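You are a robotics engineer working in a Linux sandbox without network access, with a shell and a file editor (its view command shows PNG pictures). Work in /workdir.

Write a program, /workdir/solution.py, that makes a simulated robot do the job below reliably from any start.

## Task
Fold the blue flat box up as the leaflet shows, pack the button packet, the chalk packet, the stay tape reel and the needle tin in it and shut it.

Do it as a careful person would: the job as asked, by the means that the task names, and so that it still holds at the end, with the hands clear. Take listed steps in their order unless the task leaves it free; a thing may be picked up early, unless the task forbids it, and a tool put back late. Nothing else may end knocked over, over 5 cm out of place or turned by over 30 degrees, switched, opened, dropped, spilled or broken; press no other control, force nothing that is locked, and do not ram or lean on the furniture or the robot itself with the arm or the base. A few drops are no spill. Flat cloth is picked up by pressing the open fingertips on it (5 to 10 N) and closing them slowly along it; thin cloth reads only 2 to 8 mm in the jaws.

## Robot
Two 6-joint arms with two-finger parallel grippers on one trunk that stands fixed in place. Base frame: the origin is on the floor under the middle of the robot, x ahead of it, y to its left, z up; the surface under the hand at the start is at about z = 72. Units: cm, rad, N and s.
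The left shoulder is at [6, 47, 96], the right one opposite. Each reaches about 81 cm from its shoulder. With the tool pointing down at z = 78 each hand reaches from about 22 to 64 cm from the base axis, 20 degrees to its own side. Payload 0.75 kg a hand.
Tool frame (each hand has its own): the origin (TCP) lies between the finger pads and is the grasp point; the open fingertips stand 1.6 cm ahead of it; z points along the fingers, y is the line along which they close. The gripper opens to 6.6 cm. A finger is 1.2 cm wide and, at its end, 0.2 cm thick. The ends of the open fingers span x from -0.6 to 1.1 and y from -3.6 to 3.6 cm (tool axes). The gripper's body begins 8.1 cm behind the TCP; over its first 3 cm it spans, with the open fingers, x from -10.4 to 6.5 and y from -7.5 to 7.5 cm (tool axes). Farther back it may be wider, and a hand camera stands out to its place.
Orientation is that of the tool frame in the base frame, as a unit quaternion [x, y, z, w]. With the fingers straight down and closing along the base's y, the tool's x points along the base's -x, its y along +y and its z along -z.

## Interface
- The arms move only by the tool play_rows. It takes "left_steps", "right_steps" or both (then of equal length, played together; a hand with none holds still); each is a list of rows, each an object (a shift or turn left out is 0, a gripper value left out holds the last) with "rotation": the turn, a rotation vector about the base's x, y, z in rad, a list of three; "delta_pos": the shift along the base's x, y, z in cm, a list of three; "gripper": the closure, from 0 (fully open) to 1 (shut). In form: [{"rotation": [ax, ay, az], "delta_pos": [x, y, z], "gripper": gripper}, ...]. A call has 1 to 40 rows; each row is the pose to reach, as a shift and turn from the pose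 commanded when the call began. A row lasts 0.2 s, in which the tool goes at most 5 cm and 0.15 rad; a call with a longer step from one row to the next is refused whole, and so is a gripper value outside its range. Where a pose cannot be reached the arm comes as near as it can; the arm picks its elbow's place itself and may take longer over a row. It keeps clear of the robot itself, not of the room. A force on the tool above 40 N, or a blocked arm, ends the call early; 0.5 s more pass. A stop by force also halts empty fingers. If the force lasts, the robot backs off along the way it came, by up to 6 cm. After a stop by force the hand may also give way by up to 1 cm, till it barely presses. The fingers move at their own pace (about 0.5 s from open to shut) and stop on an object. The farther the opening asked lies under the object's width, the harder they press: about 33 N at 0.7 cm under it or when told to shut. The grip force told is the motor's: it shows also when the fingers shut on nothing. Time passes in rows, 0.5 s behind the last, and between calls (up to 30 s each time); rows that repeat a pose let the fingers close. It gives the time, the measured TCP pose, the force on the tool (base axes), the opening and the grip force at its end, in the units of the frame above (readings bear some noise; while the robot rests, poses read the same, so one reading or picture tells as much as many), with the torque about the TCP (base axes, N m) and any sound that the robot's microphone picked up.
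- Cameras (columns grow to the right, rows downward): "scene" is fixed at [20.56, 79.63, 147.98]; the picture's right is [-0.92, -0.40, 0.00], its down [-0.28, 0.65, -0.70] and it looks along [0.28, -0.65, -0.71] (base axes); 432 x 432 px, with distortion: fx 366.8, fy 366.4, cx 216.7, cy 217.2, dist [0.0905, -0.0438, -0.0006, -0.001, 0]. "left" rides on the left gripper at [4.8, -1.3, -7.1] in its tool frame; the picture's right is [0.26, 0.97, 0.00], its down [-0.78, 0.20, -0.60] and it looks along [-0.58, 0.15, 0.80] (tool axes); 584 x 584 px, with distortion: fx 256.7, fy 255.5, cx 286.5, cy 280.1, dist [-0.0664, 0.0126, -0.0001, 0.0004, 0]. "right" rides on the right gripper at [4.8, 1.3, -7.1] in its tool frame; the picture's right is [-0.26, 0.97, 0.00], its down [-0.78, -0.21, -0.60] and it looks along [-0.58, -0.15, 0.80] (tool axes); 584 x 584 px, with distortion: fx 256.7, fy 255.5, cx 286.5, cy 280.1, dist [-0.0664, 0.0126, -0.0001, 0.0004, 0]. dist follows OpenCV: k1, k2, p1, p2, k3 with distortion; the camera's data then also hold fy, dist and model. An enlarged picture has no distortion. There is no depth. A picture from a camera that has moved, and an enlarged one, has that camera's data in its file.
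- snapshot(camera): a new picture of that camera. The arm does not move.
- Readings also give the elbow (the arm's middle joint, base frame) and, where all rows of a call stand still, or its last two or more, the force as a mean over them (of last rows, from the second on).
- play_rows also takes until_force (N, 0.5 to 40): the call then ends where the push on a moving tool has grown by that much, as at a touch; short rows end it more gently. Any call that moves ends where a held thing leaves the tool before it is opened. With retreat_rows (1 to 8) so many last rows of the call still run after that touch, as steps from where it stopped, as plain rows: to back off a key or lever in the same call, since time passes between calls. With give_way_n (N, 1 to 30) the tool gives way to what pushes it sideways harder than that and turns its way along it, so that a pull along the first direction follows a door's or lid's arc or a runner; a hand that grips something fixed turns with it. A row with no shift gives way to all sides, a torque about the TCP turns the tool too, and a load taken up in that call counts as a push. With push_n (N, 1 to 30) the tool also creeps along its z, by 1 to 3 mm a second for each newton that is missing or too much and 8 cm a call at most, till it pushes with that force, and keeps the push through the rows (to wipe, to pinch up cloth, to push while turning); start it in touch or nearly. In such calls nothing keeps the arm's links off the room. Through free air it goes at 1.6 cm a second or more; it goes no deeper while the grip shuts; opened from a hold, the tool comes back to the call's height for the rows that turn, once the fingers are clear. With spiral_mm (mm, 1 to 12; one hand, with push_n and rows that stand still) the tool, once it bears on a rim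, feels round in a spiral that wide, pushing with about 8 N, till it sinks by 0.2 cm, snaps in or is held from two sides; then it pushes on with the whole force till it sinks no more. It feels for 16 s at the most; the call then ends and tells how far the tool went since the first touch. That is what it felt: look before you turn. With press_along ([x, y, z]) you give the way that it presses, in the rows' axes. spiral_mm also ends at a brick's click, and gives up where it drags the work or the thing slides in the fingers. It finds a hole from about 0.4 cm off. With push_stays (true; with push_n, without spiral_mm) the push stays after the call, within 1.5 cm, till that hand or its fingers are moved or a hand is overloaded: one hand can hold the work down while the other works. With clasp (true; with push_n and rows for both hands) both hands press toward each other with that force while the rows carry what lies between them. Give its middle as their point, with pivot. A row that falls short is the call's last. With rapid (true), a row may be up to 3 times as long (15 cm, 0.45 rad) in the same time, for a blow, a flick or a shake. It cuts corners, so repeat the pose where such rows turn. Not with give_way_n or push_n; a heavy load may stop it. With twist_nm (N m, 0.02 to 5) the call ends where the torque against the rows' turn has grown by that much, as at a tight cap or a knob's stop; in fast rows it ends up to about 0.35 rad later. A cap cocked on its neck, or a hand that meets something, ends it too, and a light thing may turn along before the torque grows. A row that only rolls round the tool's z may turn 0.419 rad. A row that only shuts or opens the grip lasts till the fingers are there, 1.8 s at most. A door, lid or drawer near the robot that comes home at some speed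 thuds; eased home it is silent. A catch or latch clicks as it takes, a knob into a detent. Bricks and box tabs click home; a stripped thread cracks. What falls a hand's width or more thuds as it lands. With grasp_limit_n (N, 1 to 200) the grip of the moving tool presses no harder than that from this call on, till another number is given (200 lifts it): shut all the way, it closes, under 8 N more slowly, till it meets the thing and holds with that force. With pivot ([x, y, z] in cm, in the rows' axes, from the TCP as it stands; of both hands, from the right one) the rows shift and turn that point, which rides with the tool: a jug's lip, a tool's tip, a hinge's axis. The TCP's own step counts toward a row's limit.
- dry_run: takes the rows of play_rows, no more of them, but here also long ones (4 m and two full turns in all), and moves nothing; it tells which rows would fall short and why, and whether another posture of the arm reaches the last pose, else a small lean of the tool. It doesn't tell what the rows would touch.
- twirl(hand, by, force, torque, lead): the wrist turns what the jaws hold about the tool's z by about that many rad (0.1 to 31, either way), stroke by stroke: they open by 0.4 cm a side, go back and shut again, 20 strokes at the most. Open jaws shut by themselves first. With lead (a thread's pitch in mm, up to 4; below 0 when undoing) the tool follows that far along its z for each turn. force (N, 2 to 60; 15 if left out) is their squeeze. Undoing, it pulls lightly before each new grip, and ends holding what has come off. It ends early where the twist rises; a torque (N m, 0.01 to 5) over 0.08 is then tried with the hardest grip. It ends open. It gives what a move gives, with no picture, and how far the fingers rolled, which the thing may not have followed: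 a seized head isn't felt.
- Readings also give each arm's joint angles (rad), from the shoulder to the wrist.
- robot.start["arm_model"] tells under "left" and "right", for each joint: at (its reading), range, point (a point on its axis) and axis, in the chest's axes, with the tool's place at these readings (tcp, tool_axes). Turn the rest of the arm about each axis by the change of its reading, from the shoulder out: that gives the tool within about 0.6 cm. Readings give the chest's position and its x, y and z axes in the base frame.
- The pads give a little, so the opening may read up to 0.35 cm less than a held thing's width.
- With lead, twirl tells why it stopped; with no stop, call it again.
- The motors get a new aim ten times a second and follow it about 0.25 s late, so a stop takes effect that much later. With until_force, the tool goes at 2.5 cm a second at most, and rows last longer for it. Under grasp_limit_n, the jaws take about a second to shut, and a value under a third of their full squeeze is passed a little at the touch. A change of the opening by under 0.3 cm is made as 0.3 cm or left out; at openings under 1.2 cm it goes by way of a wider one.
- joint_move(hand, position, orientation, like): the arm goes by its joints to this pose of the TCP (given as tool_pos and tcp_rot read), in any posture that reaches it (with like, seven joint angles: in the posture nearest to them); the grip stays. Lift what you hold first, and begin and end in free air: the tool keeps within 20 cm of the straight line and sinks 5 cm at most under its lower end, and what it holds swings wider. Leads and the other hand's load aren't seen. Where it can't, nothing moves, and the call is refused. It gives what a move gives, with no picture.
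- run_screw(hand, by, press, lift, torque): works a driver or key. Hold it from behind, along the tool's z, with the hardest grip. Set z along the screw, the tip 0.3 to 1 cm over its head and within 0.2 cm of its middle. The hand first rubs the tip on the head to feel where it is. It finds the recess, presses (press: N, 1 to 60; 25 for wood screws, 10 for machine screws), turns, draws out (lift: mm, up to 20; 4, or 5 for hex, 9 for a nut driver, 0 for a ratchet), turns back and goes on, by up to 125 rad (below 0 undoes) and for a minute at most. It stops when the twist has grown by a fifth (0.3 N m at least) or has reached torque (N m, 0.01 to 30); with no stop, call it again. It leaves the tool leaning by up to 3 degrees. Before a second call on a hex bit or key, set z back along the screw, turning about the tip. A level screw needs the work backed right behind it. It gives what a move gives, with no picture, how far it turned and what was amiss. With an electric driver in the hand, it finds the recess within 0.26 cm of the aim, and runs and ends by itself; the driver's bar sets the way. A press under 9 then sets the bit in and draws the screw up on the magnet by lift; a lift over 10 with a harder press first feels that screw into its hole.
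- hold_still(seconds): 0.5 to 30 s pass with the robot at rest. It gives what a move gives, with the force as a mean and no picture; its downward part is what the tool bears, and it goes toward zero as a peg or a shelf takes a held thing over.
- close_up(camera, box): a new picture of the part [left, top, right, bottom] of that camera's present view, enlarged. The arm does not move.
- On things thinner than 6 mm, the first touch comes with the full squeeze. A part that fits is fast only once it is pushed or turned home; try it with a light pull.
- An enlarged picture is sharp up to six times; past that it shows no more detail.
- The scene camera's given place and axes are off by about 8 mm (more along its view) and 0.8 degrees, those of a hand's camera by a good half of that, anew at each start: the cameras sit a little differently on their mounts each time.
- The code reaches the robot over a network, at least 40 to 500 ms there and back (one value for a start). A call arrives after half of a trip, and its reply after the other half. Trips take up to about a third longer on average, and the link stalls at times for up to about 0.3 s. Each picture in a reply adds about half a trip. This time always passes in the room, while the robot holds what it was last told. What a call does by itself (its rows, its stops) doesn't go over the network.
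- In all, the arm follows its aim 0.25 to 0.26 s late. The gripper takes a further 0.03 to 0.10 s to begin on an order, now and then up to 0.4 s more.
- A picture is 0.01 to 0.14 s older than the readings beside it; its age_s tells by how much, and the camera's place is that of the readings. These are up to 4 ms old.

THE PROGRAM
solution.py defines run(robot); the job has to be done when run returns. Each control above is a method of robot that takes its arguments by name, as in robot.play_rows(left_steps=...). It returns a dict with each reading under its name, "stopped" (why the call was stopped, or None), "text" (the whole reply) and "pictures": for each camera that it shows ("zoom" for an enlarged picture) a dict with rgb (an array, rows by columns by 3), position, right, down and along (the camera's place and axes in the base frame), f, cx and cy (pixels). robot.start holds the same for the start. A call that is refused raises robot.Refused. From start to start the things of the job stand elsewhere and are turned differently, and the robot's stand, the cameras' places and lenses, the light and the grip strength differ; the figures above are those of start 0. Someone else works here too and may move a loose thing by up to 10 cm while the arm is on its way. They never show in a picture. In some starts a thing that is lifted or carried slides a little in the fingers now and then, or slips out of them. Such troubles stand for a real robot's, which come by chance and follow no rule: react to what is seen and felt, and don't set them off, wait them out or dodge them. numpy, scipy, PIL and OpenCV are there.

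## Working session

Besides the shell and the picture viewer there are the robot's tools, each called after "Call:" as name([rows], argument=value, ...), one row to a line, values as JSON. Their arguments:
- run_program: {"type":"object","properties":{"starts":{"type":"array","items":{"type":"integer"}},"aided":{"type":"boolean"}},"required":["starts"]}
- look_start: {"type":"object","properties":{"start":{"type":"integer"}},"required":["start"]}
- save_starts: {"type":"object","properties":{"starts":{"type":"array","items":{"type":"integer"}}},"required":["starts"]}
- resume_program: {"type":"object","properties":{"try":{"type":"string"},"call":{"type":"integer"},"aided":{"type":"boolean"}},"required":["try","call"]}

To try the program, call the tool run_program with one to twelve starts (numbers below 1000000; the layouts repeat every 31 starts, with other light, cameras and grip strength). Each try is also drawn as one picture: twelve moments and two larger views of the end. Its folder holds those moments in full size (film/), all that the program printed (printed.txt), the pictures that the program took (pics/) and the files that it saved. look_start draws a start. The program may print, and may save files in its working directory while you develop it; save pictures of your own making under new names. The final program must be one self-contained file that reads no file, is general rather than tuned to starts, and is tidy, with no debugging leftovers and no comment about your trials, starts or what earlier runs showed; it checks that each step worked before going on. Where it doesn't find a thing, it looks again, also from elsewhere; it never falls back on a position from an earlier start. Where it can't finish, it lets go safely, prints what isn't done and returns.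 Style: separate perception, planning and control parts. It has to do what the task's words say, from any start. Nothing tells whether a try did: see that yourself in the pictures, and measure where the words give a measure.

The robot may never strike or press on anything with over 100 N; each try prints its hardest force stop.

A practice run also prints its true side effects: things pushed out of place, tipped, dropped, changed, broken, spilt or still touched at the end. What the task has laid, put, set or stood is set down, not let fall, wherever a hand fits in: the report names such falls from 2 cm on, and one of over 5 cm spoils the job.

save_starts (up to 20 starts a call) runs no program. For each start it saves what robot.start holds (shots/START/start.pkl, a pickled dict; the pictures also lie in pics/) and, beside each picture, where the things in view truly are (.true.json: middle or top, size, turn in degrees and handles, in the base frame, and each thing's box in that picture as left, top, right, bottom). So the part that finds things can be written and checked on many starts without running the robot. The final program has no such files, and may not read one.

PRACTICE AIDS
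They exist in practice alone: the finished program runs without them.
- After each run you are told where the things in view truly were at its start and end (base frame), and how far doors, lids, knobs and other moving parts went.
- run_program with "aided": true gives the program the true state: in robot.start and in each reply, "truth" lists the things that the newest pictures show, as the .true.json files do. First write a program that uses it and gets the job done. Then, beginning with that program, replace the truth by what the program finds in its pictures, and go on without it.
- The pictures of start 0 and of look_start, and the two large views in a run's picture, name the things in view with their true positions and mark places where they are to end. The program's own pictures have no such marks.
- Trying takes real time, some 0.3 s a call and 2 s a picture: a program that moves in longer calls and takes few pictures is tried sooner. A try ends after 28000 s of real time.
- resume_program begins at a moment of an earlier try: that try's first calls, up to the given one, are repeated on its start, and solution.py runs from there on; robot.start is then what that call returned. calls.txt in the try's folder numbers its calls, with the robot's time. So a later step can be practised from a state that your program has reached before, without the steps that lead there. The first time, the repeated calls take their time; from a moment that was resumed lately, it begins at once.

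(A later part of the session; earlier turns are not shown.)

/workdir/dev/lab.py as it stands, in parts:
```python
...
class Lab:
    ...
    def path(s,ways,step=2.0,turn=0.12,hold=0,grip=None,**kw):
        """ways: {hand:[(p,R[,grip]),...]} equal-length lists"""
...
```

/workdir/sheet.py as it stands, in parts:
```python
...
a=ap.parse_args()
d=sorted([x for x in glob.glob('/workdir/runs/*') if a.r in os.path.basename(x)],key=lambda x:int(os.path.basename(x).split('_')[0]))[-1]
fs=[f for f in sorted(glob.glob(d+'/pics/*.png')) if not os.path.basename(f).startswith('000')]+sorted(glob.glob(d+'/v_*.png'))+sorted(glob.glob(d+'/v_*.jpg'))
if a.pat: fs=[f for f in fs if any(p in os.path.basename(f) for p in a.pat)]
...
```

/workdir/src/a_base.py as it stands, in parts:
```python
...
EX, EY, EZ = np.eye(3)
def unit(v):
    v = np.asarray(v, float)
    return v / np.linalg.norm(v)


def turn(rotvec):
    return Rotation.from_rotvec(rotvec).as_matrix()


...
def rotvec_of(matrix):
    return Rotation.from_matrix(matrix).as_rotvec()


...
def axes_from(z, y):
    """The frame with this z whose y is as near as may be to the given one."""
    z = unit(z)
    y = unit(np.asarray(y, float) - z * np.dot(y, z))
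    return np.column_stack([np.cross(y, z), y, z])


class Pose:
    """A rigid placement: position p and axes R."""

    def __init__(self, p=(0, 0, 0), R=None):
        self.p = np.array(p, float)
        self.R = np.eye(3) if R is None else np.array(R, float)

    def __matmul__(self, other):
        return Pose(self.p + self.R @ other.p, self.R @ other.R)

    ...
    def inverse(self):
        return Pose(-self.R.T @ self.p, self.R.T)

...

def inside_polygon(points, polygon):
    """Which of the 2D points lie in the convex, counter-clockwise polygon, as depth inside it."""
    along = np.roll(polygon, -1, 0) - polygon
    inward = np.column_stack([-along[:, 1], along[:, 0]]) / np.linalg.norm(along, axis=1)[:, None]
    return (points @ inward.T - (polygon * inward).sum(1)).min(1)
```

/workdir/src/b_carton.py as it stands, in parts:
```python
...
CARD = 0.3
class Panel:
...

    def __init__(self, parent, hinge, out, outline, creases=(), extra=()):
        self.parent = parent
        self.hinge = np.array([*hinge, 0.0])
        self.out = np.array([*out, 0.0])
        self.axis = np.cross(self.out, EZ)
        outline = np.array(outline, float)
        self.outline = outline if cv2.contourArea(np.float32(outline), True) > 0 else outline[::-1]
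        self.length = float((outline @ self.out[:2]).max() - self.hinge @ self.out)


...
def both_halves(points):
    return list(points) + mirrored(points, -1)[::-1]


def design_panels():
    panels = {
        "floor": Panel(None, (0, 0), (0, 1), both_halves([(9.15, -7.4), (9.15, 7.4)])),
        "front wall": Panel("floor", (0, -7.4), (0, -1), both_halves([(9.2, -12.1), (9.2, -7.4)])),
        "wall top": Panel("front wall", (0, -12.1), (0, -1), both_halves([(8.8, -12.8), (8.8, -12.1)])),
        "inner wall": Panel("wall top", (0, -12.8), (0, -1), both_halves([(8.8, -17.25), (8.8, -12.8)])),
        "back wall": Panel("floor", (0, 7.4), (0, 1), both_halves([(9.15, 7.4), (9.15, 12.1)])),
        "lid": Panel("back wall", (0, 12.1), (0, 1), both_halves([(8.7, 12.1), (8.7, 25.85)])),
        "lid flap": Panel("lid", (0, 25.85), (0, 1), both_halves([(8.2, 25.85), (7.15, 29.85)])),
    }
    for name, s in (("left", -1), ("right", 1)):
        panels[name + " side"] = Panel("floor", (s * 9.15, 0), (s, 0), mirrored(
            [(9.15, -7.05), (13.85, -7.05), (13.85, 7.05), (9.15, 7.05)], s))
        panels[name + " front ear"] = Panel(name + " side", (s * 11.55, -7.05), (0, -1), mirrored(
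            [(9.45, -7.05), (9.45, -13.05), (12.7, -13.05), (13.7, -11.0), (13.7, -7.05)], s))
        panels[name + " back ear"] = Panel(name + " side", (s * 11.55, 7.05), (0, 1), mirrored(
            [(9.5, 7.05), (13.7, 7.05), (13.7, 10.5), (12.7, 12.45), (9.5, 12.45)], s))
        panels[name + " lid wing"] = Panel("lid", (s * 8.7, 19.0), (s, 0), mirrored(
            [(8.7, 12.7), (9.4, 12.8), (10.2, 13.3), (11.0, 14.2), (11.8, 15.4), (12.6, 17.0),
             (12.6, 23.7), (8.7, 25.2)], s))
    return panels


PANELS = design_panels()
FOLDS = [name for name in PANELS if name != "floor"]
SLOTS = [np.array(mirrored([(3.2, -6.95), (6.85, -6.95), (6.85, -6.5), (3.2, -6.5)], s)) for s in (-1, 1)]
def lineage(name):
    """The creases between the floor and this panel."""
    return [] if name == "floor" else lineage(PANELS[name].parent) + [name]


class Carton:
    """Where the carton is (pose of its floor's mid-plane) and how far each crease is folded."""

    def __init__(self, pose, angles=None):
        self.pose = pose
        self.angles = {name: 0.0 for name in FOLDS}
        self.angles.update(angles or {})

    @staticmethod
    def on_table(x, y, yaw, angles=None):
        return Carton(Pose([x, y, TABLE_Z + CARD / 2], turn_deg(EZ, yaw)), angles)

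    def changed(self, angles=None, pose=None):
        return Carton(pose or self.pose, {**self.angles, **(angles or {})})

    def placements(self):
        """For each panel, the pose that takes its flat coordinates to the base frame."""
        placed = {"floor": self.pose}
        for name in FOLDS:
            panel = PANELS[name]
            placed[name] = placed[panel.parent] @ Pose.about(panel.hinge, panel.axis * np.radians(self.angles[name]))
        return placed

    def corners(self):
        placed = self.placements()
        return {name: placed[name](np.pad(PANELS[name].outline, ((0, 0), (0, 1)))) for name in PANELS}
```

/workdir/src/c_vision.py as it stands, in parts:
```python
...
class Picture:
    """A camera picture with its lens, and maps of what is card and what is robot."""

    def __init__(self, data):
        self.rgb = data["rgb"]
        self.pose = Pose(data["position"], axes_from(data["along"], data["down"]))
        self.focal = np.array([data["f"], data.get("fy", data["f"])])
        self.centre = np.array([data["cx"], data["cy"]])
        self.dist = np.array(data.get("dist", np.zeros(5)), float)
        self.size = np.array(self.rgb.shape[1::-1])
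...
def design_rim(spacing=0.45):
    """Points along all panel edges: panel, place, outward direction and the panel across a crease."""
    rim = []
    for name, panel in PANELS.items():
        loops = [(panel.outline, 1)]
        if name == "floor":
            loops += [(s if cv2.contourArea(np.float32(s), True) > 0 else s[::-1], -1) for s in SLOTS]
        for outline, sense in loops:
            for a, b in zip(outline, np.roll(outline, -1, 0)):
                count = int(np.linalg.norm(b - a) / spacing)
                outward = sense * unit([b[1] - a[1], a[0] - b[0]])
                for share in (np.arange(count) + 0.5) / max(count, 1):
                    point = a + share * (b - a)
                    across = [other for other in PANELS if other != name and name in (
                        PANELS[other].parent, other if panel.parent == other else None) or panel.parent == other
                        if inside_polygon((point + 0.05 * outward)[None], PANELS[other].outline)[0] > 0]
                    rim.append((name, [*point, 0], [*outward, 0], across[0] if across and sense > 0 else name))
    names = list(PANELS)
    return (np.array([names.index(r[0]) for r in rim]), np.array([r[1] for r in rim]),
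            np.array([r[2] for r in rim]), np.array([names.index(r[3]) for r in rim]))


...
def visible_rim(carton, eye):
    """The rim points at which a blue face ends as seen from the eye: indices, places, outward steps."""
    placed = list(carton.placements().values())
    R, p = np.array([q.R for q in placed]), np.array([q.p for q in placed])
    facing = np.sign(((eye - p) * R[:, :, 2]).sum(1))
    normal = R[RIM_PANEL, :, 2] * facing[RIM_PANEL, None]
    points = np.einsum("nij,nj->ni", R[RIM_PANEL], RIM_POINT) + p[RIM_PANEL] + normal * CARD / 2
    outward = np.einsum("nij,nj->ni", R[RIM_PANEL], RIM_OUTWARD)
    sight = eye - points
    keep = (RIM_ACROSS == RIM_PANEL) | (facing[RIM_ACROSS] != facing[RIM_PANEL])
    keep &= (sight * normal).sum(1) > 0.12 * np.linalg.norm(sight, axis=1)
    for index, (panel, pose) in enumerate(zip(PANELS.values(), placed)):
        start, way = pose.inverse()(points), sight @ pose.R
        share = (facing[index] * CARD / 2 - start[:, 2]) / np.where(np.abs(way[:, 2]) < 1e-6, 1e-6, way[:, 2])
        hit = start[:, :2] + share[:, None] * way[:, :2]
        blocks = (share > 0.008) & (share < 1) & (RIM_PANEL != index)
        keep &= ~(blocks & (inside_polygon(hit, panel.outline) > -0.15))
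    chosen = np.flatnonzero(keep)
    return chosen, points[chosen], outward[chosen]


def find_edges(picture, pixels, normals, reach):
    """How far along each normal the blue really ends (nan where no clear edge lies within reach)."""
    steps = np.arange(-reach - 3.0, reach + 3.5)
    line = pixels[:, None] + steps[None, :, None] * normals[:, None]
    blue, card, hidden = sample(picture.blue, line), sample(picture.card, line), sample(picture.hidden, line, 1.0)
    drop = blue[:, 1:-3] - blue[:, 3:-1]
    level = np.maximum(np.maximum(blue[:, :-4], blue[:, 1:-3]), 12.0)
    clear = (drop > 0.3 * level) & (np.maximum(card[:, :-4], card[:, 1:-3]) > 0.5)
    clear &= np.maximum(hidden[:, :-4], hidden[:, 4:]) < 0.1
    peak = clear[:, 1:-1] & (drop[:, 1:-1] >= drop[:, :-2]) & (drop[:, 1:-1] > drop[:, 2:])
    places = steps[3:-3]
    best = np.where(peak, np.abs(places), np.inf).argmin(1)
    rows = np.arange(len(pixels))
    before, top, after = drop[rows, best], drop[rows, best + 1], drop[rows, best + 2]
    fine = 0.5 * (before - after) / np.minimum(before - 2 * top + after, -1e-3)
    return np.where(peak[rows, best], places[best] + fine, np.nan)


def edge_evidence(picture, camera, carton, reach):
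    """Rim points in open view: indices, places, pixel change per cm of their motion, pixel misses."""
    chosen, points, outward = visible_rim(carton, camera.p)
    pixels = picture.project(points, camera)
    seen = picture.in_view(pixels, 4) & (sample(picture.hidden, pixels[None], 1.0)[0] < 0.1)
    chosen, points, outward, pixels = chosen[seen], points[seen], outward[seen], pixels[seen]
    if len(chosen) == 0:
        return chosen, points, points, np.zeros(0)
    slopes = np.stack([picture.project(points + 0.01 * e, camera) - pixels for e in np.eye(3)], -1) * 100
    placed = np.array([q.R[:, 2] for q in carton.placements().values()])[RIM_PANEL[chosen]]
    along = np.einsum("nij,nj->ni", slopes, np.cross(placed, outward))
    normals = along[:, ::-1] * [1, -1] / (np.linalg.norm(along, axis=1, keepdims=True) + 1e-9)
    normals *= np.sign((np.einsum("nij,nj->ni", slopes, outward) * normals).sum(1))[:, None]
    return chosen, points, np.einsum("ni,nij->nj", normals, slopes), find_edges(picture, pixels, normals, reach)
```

View /workdir/tmp/s.png

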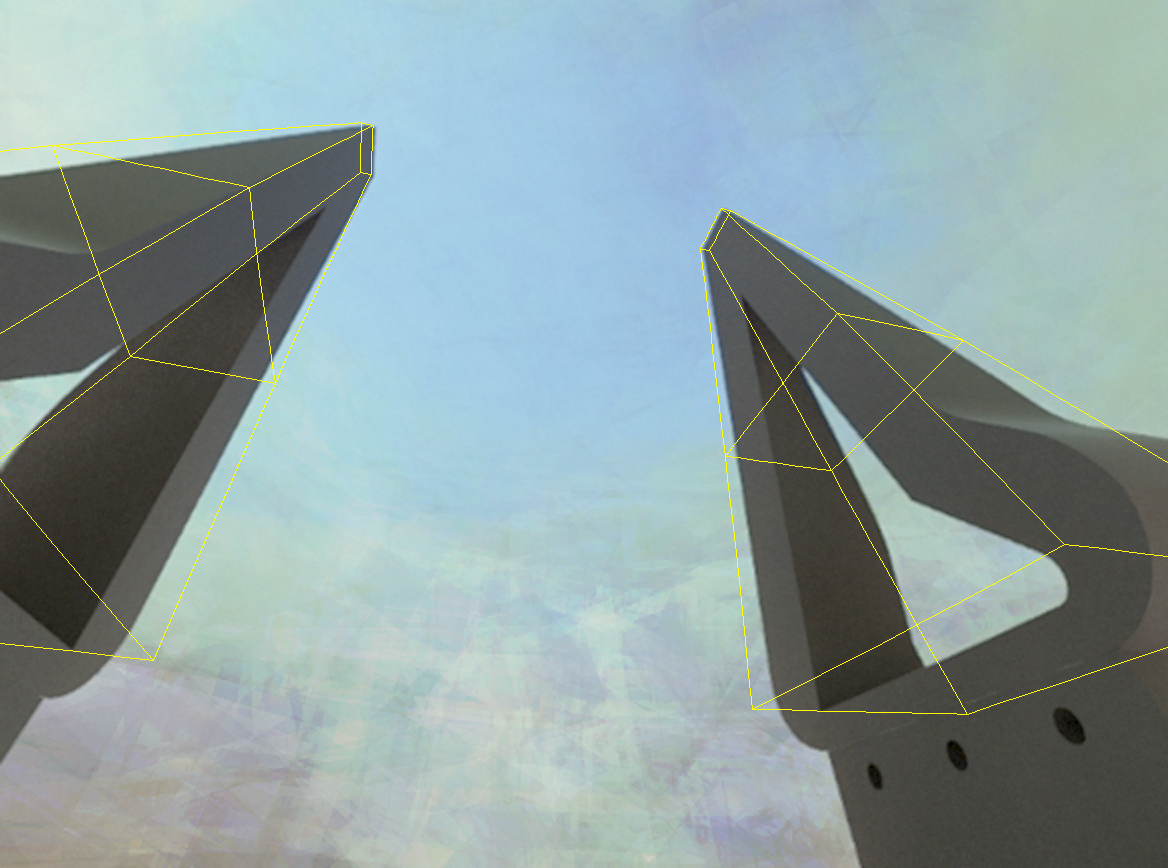

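```bash
cd /workdir; rm src/c_vision.py; python3 - <<'E'
import re
s=open('src/a_base.py').read()
s=s.replace('''    return Rotation.from_rotvec(rotvec).as_matrix()''','''    return cv2.Rodrigues(np.asarray(rotvec, float))[0]''')
open('src/a_base.py','w').write(s)
s=open('src/b_carton.py').read()
s=s.replace("outline, creases=(), extra=()","outline")
s=s.replace('both_halves([(8.8, -17.25), (8.8, -12.8)])','both_halves([(8.55, -17.27), (8.83, -12.8)])')
s=s.replace('both_halves([(8.7, 12.1), (8.7, 25.85)])','both_halves([(8.75, 12.1), (8.75, 25.85)])')
s=s.replace('''class Carton:''','''def hinge_frame(name, along=0.0):
    """In flat coordinates: origin on the crease, x out over the panel, z out of its inner face."""
    panel = PANELS[name]
    return Pose(panel.hinge + along * panel.axis, np.column_stack([panel.out, -panel.axis, EZ]))


class Carton:''')
s=s.replace('''    def corners(self):''','''    def crease(self, name, along=0.0):
        """The crease's frame in the base frame, as it rides on the parent panel."""
        return self.placements()[PANELS[name].parent] @ hinge_frame(name, along)

    def corners(self):''')
open('src/b_carton.py','w').write(s)
E
cat > src/c_robot.py <<'E'


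# ---------------------------------------------------------------- the robot's design

JOINTS = [0, 1, 3, 4, 5, 6]
FULL_OPENING = 6.6
TIP_X, TIP_Z = 0.3, 1.6
FINGER_SECTIONS = [(TIP_Z, -0.2, 0.8, 0.2), (-2.5, -1.1, 1.9, 1.7), (-6.6, -1.8, 3.2, 3.3)]


def finger_corners(opening, side):
    """Corners of one wedge-shaped finger in the tool frame, from the tip back."""
    return np.array([[x, side * (opening / 2 + out), z] for z, low, high, thick in FINGER_SECTIONS
                     for x, out in ((high, 0), (low, 0), (low, thick), (high, thick))])


def spin(axis, angles):
    """Turns about the y (1) or z (2) axis for an array of angles."""
    a, b = (axis + 1) % 3, (axis + 2) % 3
    R = np.zeros(np.shape(angles) + (3, 3))
    R[..., axis, axis] = 1
    R[..., a, a] = R[..., b, b] = np.cos(angles)
    R[..., b, a] = np.sin(angles)
    R[..., a, b] = -R[..., b, a]
    return R


class Linkage:
    """An arm with a swivel, two pitch joints and a roll-pitch-roll wrist."""

    def __init__(self, model, chest):
        points, at = np.array(model["point"])[JOINTS], np.array(model["at"])[JOINTS]
        self.low, self.high = np.array(model["range"])[JOINTS].T
        self.sense = np.sign(model["axis"][0][2])
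        self.shoulder = points[1] + chest
        self.upper = (spin(2, self.sense * at[0]) @ spin(1, at[1])).T @ (points[2] - points[1]) * [1, 0, 1]
        self.fore = np.linalg.norm(points[4] - points[2])
        self.hand = np.linalg.norm(model["tcp"] - points[4])

    def chain(self, q):
        """The tool's pose, with a point on each joint's axis and that axis."""
        R, point, points, axes = np.eye(3), self.shoulder, [], []
        links = [0 * EZ, self.upper, self.fore * EZ, 0 * EZ, 0 * EZ, self.hand * EZ]
        for angle, axis, link in zip(q, self.sense * np.outer([1, 0, 0, 1, 0, 1], EZ) + np.outer(
                [0, 1, 1, 0, 1, 0], EY), links):
            points.append(point)
            axes.append(R @ axis)
            R = R @ turn(axis * angle)
            point = point + R @ link
        return Pose(point, R), np.array(points), np.array(axes)

    def tool(self, q):
        return self.chain(q)[0]

    def solve(self, p, R):
        """Joint angles for arrays of poses (elbow up, wrist bent forward) and the spare reach in cm."""
        span = p - self.hand * R[..., 2] - self.shoulder
        far, upper = np.linalg.norm(span, axis=-1), np.linalg.norm(self.upper)
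        bearing = np.arctan2(span[..., 1], span[..., 0])
        slope = np.arctan2(np.hypot(span[..., 0], span[..., 1]), span[..., 2])
        rise = np.arccos(np.clip((upper ** 2 + far ** 2 - self.fore ** 2) / (2 * upper * far), -1, 1))
        fall = np.arccos(np.clip((self.fore ** 2 + far ** 2 - upper ** 2) / (2 * self.fore * far), -1, 1))
        pitch = slope - rise - np.arctan2(self.upper[0], self.upper[2])
        M = np.swapaxes(spin(2, bearing) @ spin(1, slope + fall), -1, -2) @ R
        q = np.stack([self.sense * bearing, pitch, slope + fall - pitch,
                      self.sense * np.arctan2(M[..., 1, 2], M[..., 0, 2]),
                      np.arccos(np.clip(M[..., 2, 2], -1, 1)),
                      self.sense * np.arctan2(M[..., 2, 1], -M[..., 2, 0])], -1)
        return q, upper + self.fore - far

    @staticmethod
    def flipped(q):
        """The other wrist posture for the same pose."""
        q = q * [1, 1, 1, 1, -1, 1] + [0, 0, 0, np.pi, 0, np.pi]
        return (q + np.pi) % (2 * np.pi) - np.pi

    def nearest(self, q, like):
        """Of the postures equal to q, the one nearest to like; rolls may come out past their limits."""
        options = [like + (option - like + np.pi) % (2 * np.pi) - np.pi for option in (q, self.flipped(q))]
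        first = np.abs(options[0] - like).sum(-1) <= np.abs(options[1] - like).sum(-1)
        return np.where(first[..., None], *options)

    def track(self, p, R, start):
        """Joint angles along paths (second last axis of p), carried on from the start posture."""
        q, spare = self.solve(p, R)
        for step in range(q.shape[-2]):
            q[..., step, :] = start = self.nearest(q[..., step, :], start)
        return q, spare

    def slack(self, q):
        return np.minimum(q - self.low, self.high - q).min(-1)
E
cat > src/d_vision.py <<'E'


# ---------------------------------------------------------------- perception: pictures and edges

def disc(radius):
    return cv2.getStructuringElement(cv2.MORPH_ELLIPSE, (2 * radius + 1, 2 * radius + 1))


def sample(image, pixels, outside=0.0):
    pixels = np.float32(np.clip(pixels, -1e4, 1e4))
    return cv2.remap(image, pixels[..., 0], pixels[..., 1], cv2.INTER_LINEAR, borderValue=outside)


class Picture:
    """A camera picture with its lens, and maps of what is card and what is robot."""

    def __init__(self, camera, data, joints=None):
        self.camera, self.joints, self.rgb = camera, joints, data["rgb"]
        self.pose = Pose(data["position"], axes_from(data["along"], data["down"]))
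        self.focal = np.array([data["f"], data.get("fy", data["f"])])
        self.centre = np.array([data["cx"], data["cy"]])
        self.dist = np.array(data.get("dist", np.zeros(5)), float)
        self.size = np.array(self.rgb.shape[1::-1])
        self.smooth = cv2.GaussianBlur(np.float32(self.rgb), (0, 0), 0.8)
        red, green, blue = cv2.split(self.smooth)
        self.blue = blue - (red + green) / 2
        self.card = np.float32((blue > 1.04 * green + 1) & (blue + 6 > 1.4 * (red + 6)))
        self.chroma = self.smooth.max(-1) - self.smooth.min(-1)
        self.hidden = np.zeros_like(self.blue)
        grey = np.uint8((self.smooth.max(-1) < 115) & (self.chroma < 0.22 * self.smooth.max(-1) + 7))
        self.hide(cv2.morphologyEx(grey, cv2.MORPH_OPEN, disc(5)), 3)

    def hide(self, mask, margin):
        self.hidden = np.maximum(self.hidden, cv2.dilate(mask, disc(margin)))

    def hide_fingers(self, mount, opening, margin):
        mask = np.zeros(self.blue.shape, np.uint8)
        for side in (-1, 1):
            corners = finger_corners(opening, side)
            edges = np.linspace(corners[:-4], corners[4:], 6).reshape(-1, 3)
            edges = edges[mount.inverse()(edges)[:, 2] > 1.0]
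            outline = np.vstack([self.project(edges, mount), [self.centre + [400 * side, 400]]])
            cv2.fillConvexPoly(mask, cv2.convexHull(np.int32(outline)), 1)
        self.hide(mask, margin)

    def project(self, points, pose):
        """Pixels of points; far outside the picture for what is not ahead of the lens."""
        local = pose.inverse()(points)
        flat = local[..., :2] / np.maximum(local[..., 2:], 1e-3)
        r2 = np.minimum((flat ** 2).sum(-1, keepdims=True), 4.0)
        return flat * (1 + self.dist[0] * r2 + self.dist[1] * r2 ** 2) * self.focal + self.centre

    def slopes(self, points, pose):
        """Pixel change per cm of the points' motion."""
        pixels = self.project(points, pose)
        return np.stack([self.project(points + 0.01 * e, pose) - pixels for e in np.eye(3)], -1) * 100

    def rays(self, pixels, pose):
        bent = (np.asarray(pixels, float) - self.centre) / self.focal
        flat = bent
        for _ in range(8):
            r2 = (flat ** 2).sum(-1, keepdims=True)
            flat = bent / (1 + self.dist[0] * r2 + self.dist[1] * r2 ** 2)
        return np.concatenate([flat, np.ones_like(r2)], -1) @ pose.R.T

    def in_view(self, pixels, margin=0):
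        return ((pixels >= margin) & (pixels < self.size - 1 - margin)).all(-1)


def design_rim(spacing=0.45):
    """Points along all panel edges: panel, place, outward direction and the panel across a crease."""
    names, rim = list(PANELS), []
    for name, panel in PANELS.items():
        joined = [other for other in names if PANELS[other].parent == name or panel.parent == other]
        holes = [anticlockwise(slot)[::-1] for slot in SLOTS] if name == "floor" else []
        for outline in [panel.outline] + holes:
            for a, b in zip(outline, np.roll(outline, -1, 0)):
                count = int(np.linalg.norm(b - a) / spacing)
                outward = unit([b[1] - a[1], a[0] - b[0]])
                for share in (np.arange(count) + 0.5) / max(count, 1):
                    point = a + share * (b - a)
                    across = [other for other in joined
                              if inside_polygon((point + 0.05 * outward)[None], PANELS[other].outline)[0] > 0]
                    rim.append((names.index(name), [*point, 0], [*outward, 0], names.index((across + [name])[0])))
    return [np.array(column) for column in zip(*rim)]


RIM_PANEL, RIM_POINT, RIM_OUTWARD, RIM_ACROSS = design_rim()
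RIM_MOVED_BY = np.array([[fold in lineage(name) for fold in FOLDS] for name in PANELS])[RIM_PANEL]


def visible_rim(carton, eye):
    """The rim points at which a blue face ends as seen from the eye: indices, places, outward steps, normals."""
    placed = list(carton.placements().values())
    R, p = np.array([q.R for q in placed]), np.array([q.p for q in placed])
    facing = np.sign(((eye - p) * R[:, :, 2]).sum(1))
    normal = R[RIM_PANEL, :, 2] * facing[RIM_PANEL, None]
    points = np.einsum("nij,nj->ni", R[RIM_PANEL], RIM_POINT) + p[RIM_PANEL] + normal * CARD / 2
    outward = np.einsum("nij,nj->ni", R[RIM_PANEL], RIM_OUTWARD)
    sight = eye - points
    keep = (RIM_ACROSS == RIM_PANEL) | (facing[RIM_ACROSS] != facing[RIM_PANEL])
    keep &= (sight * normal).sum(1) > 0.12 * np.linalg.norm(sight, axis=1)
    for index, (panel, pose) in enumerate(zip(PANELS.values(), placed)):
        start, way = pose.inverse()(points), sight @ pose.R
        share = (facing[index] * CARD / 2 - start[:, 2]) / np.where(np.abs(way[:, 2]) < 1e-6, 1e-6, way[:, 2])
        hit = start[:, :2] + share[:, None] * way[:, :2]
        blocks = (share * np.linalg.norm(sight, axis=1) > 0.25) & (share < 1) & (RIM_PANEL != index)
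        keep &= ~(blocks & (inside_polygon(hit, panel.outline) > -0.15))
    chosen = np.flatnonzero(keep)
    return chosen, points[chosen], outward[chosen], normal[chosen]


def find_edges(picture, pixels, normals, reach):
    """How far along each normal the blue really ends (nan where no clear edge lies within reach)."""
    steps = np.arange(-reach - 3.0, reach + 3.5)
    line = pixels[:, None] + steps[None, :, None] * normals[:, None]
    blue, card, hidden = sample(picture.blue, line), sample(picture.card, line), sample(picture.hidden, line, 1.0)
    drop = blue[:, 1:-3] - blue[:, 3:-1]
    level = np.maximum(np.maximum(blue[:, :-4], blue[:, 1:-3]), 12.0)
    clear = (drop > 0.25 * level) & (np.maximum(card[:, :-4], card[:, 1:-3]) > 0.5)
    clear &= np.maximum(hidden[:, :-4], hidden[:, 4:]) < 0.1
    peak = clear[:, 1:-1] & (drop[:, 1:-1] >= drop[:, :-2]) & (drop[:, 1:-1] > drop[:, 2:])
    places = steps[3:-3]
    best = np.where(peak, np.abs(places), np.inf).argmin(1)
    rows = np.arange(len(pixels))
    before, top, after = drop[rows, best], drop[rows, best + 1], drop[rows, best + 2]
    fine = 0.5 * (before - after) / np.minimum(before - 2 * top + after, -1e-3)
    return np.where(peak[rows, best], places[best] + fine, np.nan)


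def edge_evidence(picture, camera, carton, reach):
    """Rim points in open view: indices, places, pixel change per cm of their motion, pixel misses."""
    chosen, points, outward, faces = visible_rim(carton, camera.p)
    pixels = picture.project(points, camera)
    seen = picture.in_view(pixels, 4) & (sample(picture.hidden, pixels[None], 1.0)[0] < 0.1)
    chosen, points, outward, faces, pixels = (a[seen] for a in (chosen, points, outward, faces, pixels))
    if len(chosen) == 0:
        return chosen, points, points, np.zeros(0)
    slopes = picture.slopes(points, camera)
    along = np.einsum("nij,nj->ni", slopes, np.cross(faces, outward))
    normals = along[:, ::-1] * [1, -1] / (np.linalg.norm(along, axis=1, keepdims=True) + 1e-9)
    normals *= np.sign((np.einsum("nij,nj->ni", slopes, outward) * normals).sum(1))[:, None]
    return chosen, points, np.einsum("ni,nij->nj", normals, slopes), find_edges(picture, pixels, normals, reach)


def find_fingertips(pictures, mount):
    """Tool points and pixels of the open fingers' foremost corners, from pictures with changing backdrops."""
    chroma = np.median([picture.chroma for picture in pictures], 0)
    found = []
    for side in (-1, 1):
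        corners = finger_corners(FULL_OPENING, side)
        apex, low, back = pictures[0].project(corners[[0, 1, 7]], mount)
        ahead = unit(unit(apex - low) + unit(apex - back))
        left, top = np.int32(apex) - 45
        window = chroma[top:top + 90, left:left + 90]
        grey = np.uint8(window < np.percentile(window, [5, 75]).mean())
        _, labels, stats, _ = cv2.connectedComponentsWithStats(grey)
        pixels = np.argwhere(labels == 1 + stats[1:, cv2.CC_STAT_AREA].argmax())[:, ::-1] + [left, top]
        foremost = pixels[np.argsort(pixels @ ahead)[-3:]].mean(0) + 1.2 * ahead
        if np.linalg.norm(foremost - apex) < 38:
            found.append((corners[0], foremost))
    return found
E
python3 - <<'E'
s=open('/workdir/src/a_base.py').read()
s=s.replace('''def inside_polygon''','''def anticlockwise(polygon):
    polygon = np.array(polygon, float)
    return polygon if cv2.contourArea(np.float32(polygon), True) > 0 else polygon[::-1]


def inside_polygon''')
open('/workdir/src/a_base.py','w').write(s)
s=open('/workdir/src/b_carton.py').read()
s=s.replace('''        outline = np.array(outline, float)
        self.outline = outline if cv2.contourArea(np.float32(outline), True) > 0 else outline[::-1]
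        self.length = float((outline @''','''        self.outline = anticlockwise(outline)
        self.length = float((self.outline @''')
open('/workdir/src/b_carton.py','w').write(s)
E
cat > src/e_tracker.py <<'E'


# ---------------------------------------------------------------- perception: calibration and tracking

BLOCK = {"left": slice(0, 12), "right": slice(12, 24), "scene": slice(24, 30)}
PLACE, ANGLES, UNKNOWNS = slice(30, 36), slice(36, 36 + len(FOLDS)), 36 + len(FOLDS)
HAND_SPREAD = [*np.radians([0.6, 0.6, 0.8, 2.0, 2.0, 3.0]), 0.45, 0.45, 0.45, *np.radians([0.4] * 3)]
SCENE_SPREAD = [1.0, 1.0, 1.0, *np.radians([0.8] * 3)]
SHAKE_SPREAD = np.array([0.05, 0.05, 0.05, *np.radians([0.1] * 3)])


class Tracker:
    """One joint estimate of the arms' joint offsets, the cameras' mounts and the carton's state."""

    def __init__(self, linkages, mounts):
        self.linkages, self.mounts = linkages, mounts
        self.errors = np.zeros(30)
        self.carton = Carton.on_table(0, 0, 0)
        self.cov = np.diag(np.square([*HAND_SPREAD, *HAND_SPREAD, *SCENE_SPREAD, 3, 3, 0.1, 1e-3, 1e-3, 0.1,
                                      *[2e-3] * len(FOLDS)]))

    def offsets(self, hand):
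        return self.errors[BLOCK[hand]][:6]

    def mount(self, hand):
        error = self.errors[BLOCK[hand]]
        return Pose(self.mounts[hand].p + error[6:9], turn(error[9:]) @ self.mounts[hand].R)

    def camera(self, picture):
        """Where the picture was really taken, and how that pose moves with the calibration."""
        error = self.errors[BLOCK[picture.camera]]
        if picture.camera == "scene":
            return Pose(picture.pose.p + error[:3], turn(error[3:]) @ picture.pose.R), np.eye(6)
        linkage = self.linkages[picture.camera]
        tool, points, axes = linkage.chain(picture.joints + error[:6])
        told = linkage.tool(picture.joints).inverse() @ picture.pose
        pose = tool @ Pose(told.p + error[6:9], turn(error[9:]) @ told.R)
        by_joints = np.vstack([np.cross(axes, pose.p - points).T, axes.T])
        return pose, np.hstack([by_joints, np.kron(np.eye(2), tool.R)])

    def expect(self, carton, shift, yaw, folds):
        """Take the carton to be about like this, give or take cm, degrees and degrees for the named folds."""
        self.carton = carton
        spread = np.zeros(UNKNOWNS)
        spread[PLACE] = shift, shift, 0, 0, 0, np.radians(yaw)
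        spread[ANGLES] = np.radians([folds.get(name, 0.0) for name in FOLDS])
        self.cov = self.cov + np.diag(spread ** 2)

    def doubt(self, name):
        return np.degrees(np.sqrt(np.diag(self.cov)[ANGLES][FOLDS.index(name)]))

    def apply(self, errors, carton, change):
        self.errors = errors + change[:30]
        pose = Pose(carton.pose.p + change[PLACE][:3], turn(change[PLACE][3:]) @ carton.pose.R)
        angles = {name: carton.angles[name] + step for name, step in zip(FOLDS, np.degrees(change[ANGLES]))}
        self.carton = Carton(pose, angles)

    def edge_rows(self, picture, shake, reach):
        """Linear equations from one picture: by the unknowns, by its own shake, and the misses."""
        camera, by_errors = self.camera(picture)
        camera = Pose(camera.p + shake[:3], turn(shake[3:]) @ camera.R)
        chosen, points, slopes, misses = edge_evidence(picture, camera, self.carton, reach)
        found = np.isfinite(misses)
        chosen, points, slopes, misses = chosen[found], points[found], slopes[found], misses[found]
        by_camera = -np.hstack([slopes, np.cross(points - camera.p, slopes)])
        rows = np.zeros((len(misses), UNKNOWNS))
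        rows[:, BLOCK[picture.camera]] = by_camera @ by_errors
        rows[:, PLACE] = np.hstack([slopes, np.cross(points - self.carton.pose.p, slopes)])
        placed = self.carton.placements()
        hinges = np.array([placed[name](PANELS[name].hinge) for name in FOLDS])
        axes = np.array([placed[name].R @ PANELS[name].axis for name in FOLDS])
        swing = np.cross(axes, points[:, None] - hinges)
        rows[:, ANGLES] = np.einsum("nfi,ni->nf", swing, slopes) * RIM_MOVED_BY[chosen]
        return rows, by_camera, misses

    def fit(self, pictures, reaches, guess=None):
        """Correct everything by the carton's edges, seeking them within ever fewer pixels."""
        errors, carton, prior = self.errors, self.carton, np.linalg.inv(self.cov)
        state = np.zeros(UNKNOWNS + 6 * len(pictures))
        if guess is not None:
            state[PLACE] = np.r_[guess.pose.p - carton.pose.p, rotvec_of(guess.pose.R @ carton.pose.R.T)]
            state[ANGLES] = np.radians([guess.angles[name] - carton.angles[name] for name in FOLDS])
        stiffness = np.diag(np.r_[np.zeros(UNKNOWNS), np.tile(SHAKE_SPREAD ** -2, len(pictures))])
        stiffness[:UNKNOWNS, :UNKNOWNS] = prior
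        for reach in reaches:
            self.apply(errors, carton, state)
            blocks, misses = [], []
            for index, picture in enumerate(pictures):
                own = slice(UNKNOWNS + 6 * index, UNKNOWNS + 6 * index + 6)
                rows, by_camera, miss = self.edge_rows(picture, state[own], reach)
                blocks.append(np.pad(rows, ((0, 0), (0, 6 * len(pictures)))))
                blocks[-1][:, own] = by_camera
                misses.append(miss)
            rows, misses, step = np.vstack(blocks), np.concatenate(misses), np.zeros(len(state))
            for _ in range(4):
                weights = 1 / (1 + ((misses - rows @ step) / (0.3 * reach)) ** 2) / (1.0 + 0.4 * reach) ** 2
                information = stiffness + rows.T @ (rows * weights[:, None])
                step = np.linalg.solve(information, rows.T @ (weights * misses) - stiffness @ state)
            state = state + step
        self.apply(errors, carton, state)
        self.cov = np.linalg.inv(information)[:UNKNOWNS, :UNKNOWNS]

    def fit_fingertips(self, hand, pictures):
        """Correct a hand camera's mount by where it shows the fingertips."""
        for point, pixel in find_fingertips(pictures, self.mount(hand)):
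            mount = self.mount(hand)
            slopes = pictures[0].slopes(point[None], mount)[0]
            rows = np.zeros((2, UNKNOWNS))
            rows[:, BLOCK[hand]][:, 6:] = -np.hstack([slopes, np.cross(point - mount.p, slopes)])
            gain = self.cov @ rows.T @ np.linalg.inv(rows @ self.cov @ rows.T + 1.2 ** 2 * np.eye(2))
            self.apply(self.errors, self.carton, gain @ (pixel - pictures[0].project(point, mount)))
            self.cov = self.cov - gain @ rows @ self.cov

    def agreement(self, pictures, carton=None, fold=None):
        """How many rim points (of those that a fold moves) lie on an edge, and how many should show."""
        hits = total = 0
        for picture in pictures:
            chosen, _, _, misses = edge_evidence(picture, self.camera(picture)[0], carton or self.carton, 3)
            counted = RIM_MOVED_BY[chosen, FOLDS.index(fold)] if fold else np.ones(len(chosen), bool)
            hits, total = hits + (np.abs(misses[counted]) < 2.5).sum(), total + counted.sum()
        return hits, total
E
cat > dev/off.py <<'E'
import pickle,glob,os,sys,time,json
for f in sorted(glob.glob('/workdir/src/*.py')): exec(compile(open(f).read(),f,'exec'))
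np.set_printoptions(precision=2, suppress=True, linewidth=170)
def load(run):
    d=glob.glob('/workdir/runs/'+run)[0]; rec=pickle.load(open(d+'/rec.pkl','rb'))
    fs=[f for f in sorted(glob.glob(d+'/pics/*.png'),key=lambda f:int(os.path.basename(f).split('_')[0])) if not os.path.basename(f).startswith('000')][-len(rec):]
    for r,f in zip(rec,fs): r['pic']['rgb']=cv2.imread(f)[...,::-1].copy(); r['file']=f
    return rec
def truth_carton(T):
    b=T['box']; return Carton.on_table(*b['centre'][:2],b['yaw'],{n:T[n]['now'] for n in FOLDS if n in T})
def draw(pic,cam,carton,k=1):
    im=cv2.resize((pic.rgb*(1-.35*pic.hidden[...,None])+np.array([40,0,0])*pic.hidden[...,None]).astype('u1'),None,fx=k,fy=k,interpolation=cv2.INTER_CUBIC); ch,pts,J,e=edge_evidence(pic,cam,carton,3)
    for uv,m in zip(pic.project(pts,cam),e): cv2.circle(im,tuple(int(v) for v in ((uv+.5)*k-.5)*16),16,(255,255,0) if abs(m)<2.5 else (255,0,0),-1,cv2.LINE_AA,4)
    return im
E
cat > tmp/t.py <<'E'
exec(open('dev/off.py').read())
ims=[]
for s in (2,9,17):
    rec=load(f'012_start{s}'); am=pickle.load(open(f'runs/012_start{s}/model.pkl','rb'))
    L={h:Linkage(am[h],np.array([0,0,96.])) for h in am}
    Q=np.array([r['read']['left_joint angles'] for r in rec])[:,JOINTS]
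    P=[Pose(r['read']['left_tool_pos'],Rotation.from_quat(r['read']['left_tcp_rot']).as_matrix()) for r in rec]
    print('fk',np.std([L['left'].tool(q).p-p.p for q,p in zip(Q,P)],0),'ik',np.abs(L['left'].nearest(L['left'].solve(np.array([p.p for p in P]),np.array([p.R for p in P]))[0],Q)-Q).max())
    for N in (4,6,10,30):
        pics=[Picture('left',r['pic'],q) for r,q in zip(rec[:N],Q)]
        T=Tracker(L,{'left':P[0].inverse()@pics[0].pose}); C=truth_carton(rec[0]['truth']); t=time.time()
        T.carton=Carton.on_table(C.pose.p[0]+1,C.pose.p[1]-1,C.pose.yaw+2)
        T.fit_fingertips('left',pics); m0=T.errors[6:9].copy()
        for p in pics: p.hide_fingers(T.mount('left'),6.6,5)
        T.fit(pics,(40,40,30,30,20,20,14,10,7,5,3,3))
        print(s,N,f'{time.time()-t:.1f}s',m0,np.degrees(T.errors[:6]),T.errors[6:9],np.degrees(T.errors[9:12]),'box',T.carton.pose.p-C.pose.p,round(T.carton.pose.yaw-C.pose.yaw,2),T.agreement(pics))
    ims+=[draw(pics[i],T.camera(pics[i])[0],T.carton) for i in(3,)]
cv2.imwrite('tmp/s.png',np.hstack(ims)[...,::-1])
E
python3 tmp/t.py
```

```text
fk [0.03 0.03 0.03] ik 0.005080278334116395
2 4 0.2s [-0.73  0.3   0.92] [ 0.01 -0.17  0.17 -2.13  0.5  -1.5 ] [-0.76  0.19  0.86] [-0.54  0.31 -0.06] box [ 0.2   0.48 -0.03] 0.78 (np.int64(601), np.int64(672))
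2 6 0.4s [-0.76  0.29  0.97] [ 0.01 -0.19  0.28 -2.13  0.52 -1.68] [-0.74  0.19  0.86] [-0.54  0.3  -0.02] box [ 0.08  0.47 -0.05] 0.6 (np.int64(937), np.int64(1033))
2 10 0.7s [-0.73  0.3   0.92] [ 0.01 -0.23  0.4  -2.09  0.5  -1.72] [-0.73  0.2   0.84] [-0.53  0.29 -0.05] box [ 0.01  0.48 -0.04] 0.61 (np.int64(1755), np.int64(1935))
2 30 2.4s [-0.76  0.29  0.97] [ 0.01 -0.18  0.33 -1.95  0.48 -1.73] [-0.7   0.19  0.86] [-0.54  0.3  -0.04] box [ 0.03  0.41 -0.05] 0.71 (np.int64(6104), np.int64(6699))
fk [0.02 0.03 0.03] ik 0.0035771112169610264
9 4 0.3s [0.07 0.47 0.16] [-0.02 -0.15  0.14  0.56  0.14 -0.47] [0.11 0.46 0.12] [-0.17  0.07  0.07] box [-0.11 -0.28 -0.01] -0.14 (np.int64(897), np.int64(1011))
9 6 0.4s [0.07 0.47 0.16] [-0.02 -0.25  0.3   0.69  0.35 -0.37] [0.13 0.45 0.16] [-0.2  -0.16  0.07] box [-0.29 -0.23 -0.02] 0.0 (np.int64(1310), np.int64(1505))
9 10 0.7s [0.07 0.47 0.16] [-0.01 -0.16  0.27  0.63  0.32 -0.19] [0.15 0.48 0.14] [-0.07 -0.16  0.08] box [-0.29 -0.19 -0.05] 0.13 (np.int64(2066), np.int64(2457))
9 30 3.2s [0.11 0.47 0.11] [-0.01  0.    0.12  0.69  0.4  -0.3 ] [0.18 0.48 0.13] [-0.06 -0.16  0.03] box [-0.31 -0.2  -0.1 ] 0.13 (np.int64(6505), np.int64(7756))
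fk [0.03 0.03 0.03] ik 0.026810557554315384
17 4 0.3s [-0.36  0.42  0.03] [-0.02 -0.12 -0.13  0.09  1.61 -4.67] [-0.36  0.4   0.02] [-0.18 -0.08  0.04] box [-0.36  0.05 -0.01] -0.0 (np.int64(885), np.int64(1171))
17 6 0.4s [-0.37  0.42  0.02] [-0.02 -0.09 -0.11  0.11  1.74 -4.77] [-0.36  0.41 -0.01] [-0.09 -0.15  0.1 ] box [-0.4   0.11  0.  ] -0.14 (np.int64(1313), np.int64(1685))
17 10 0.7s [-0.36  0.42  0.02] [-0.02 -0.04 -0.23  0.11  1.82 -4.69] [-0.35  0.43 -0.  ] [-0.03 -0.18  0.17] box [-0.38  0.12  0.02] -0.17 (np.int64(2210), np.int64(2826))
17 30 3.5s [-0.39  0.41  0.06] [-0.02 -0.01 -0.33  0.08  1.92 -4.58] [-0.35  0.46 -0.  ] [ 0.04 -0.23  0.25] box [-0.36  0.14  0.04] -0.15 (np.int64(6400), np.int64(8140))
```

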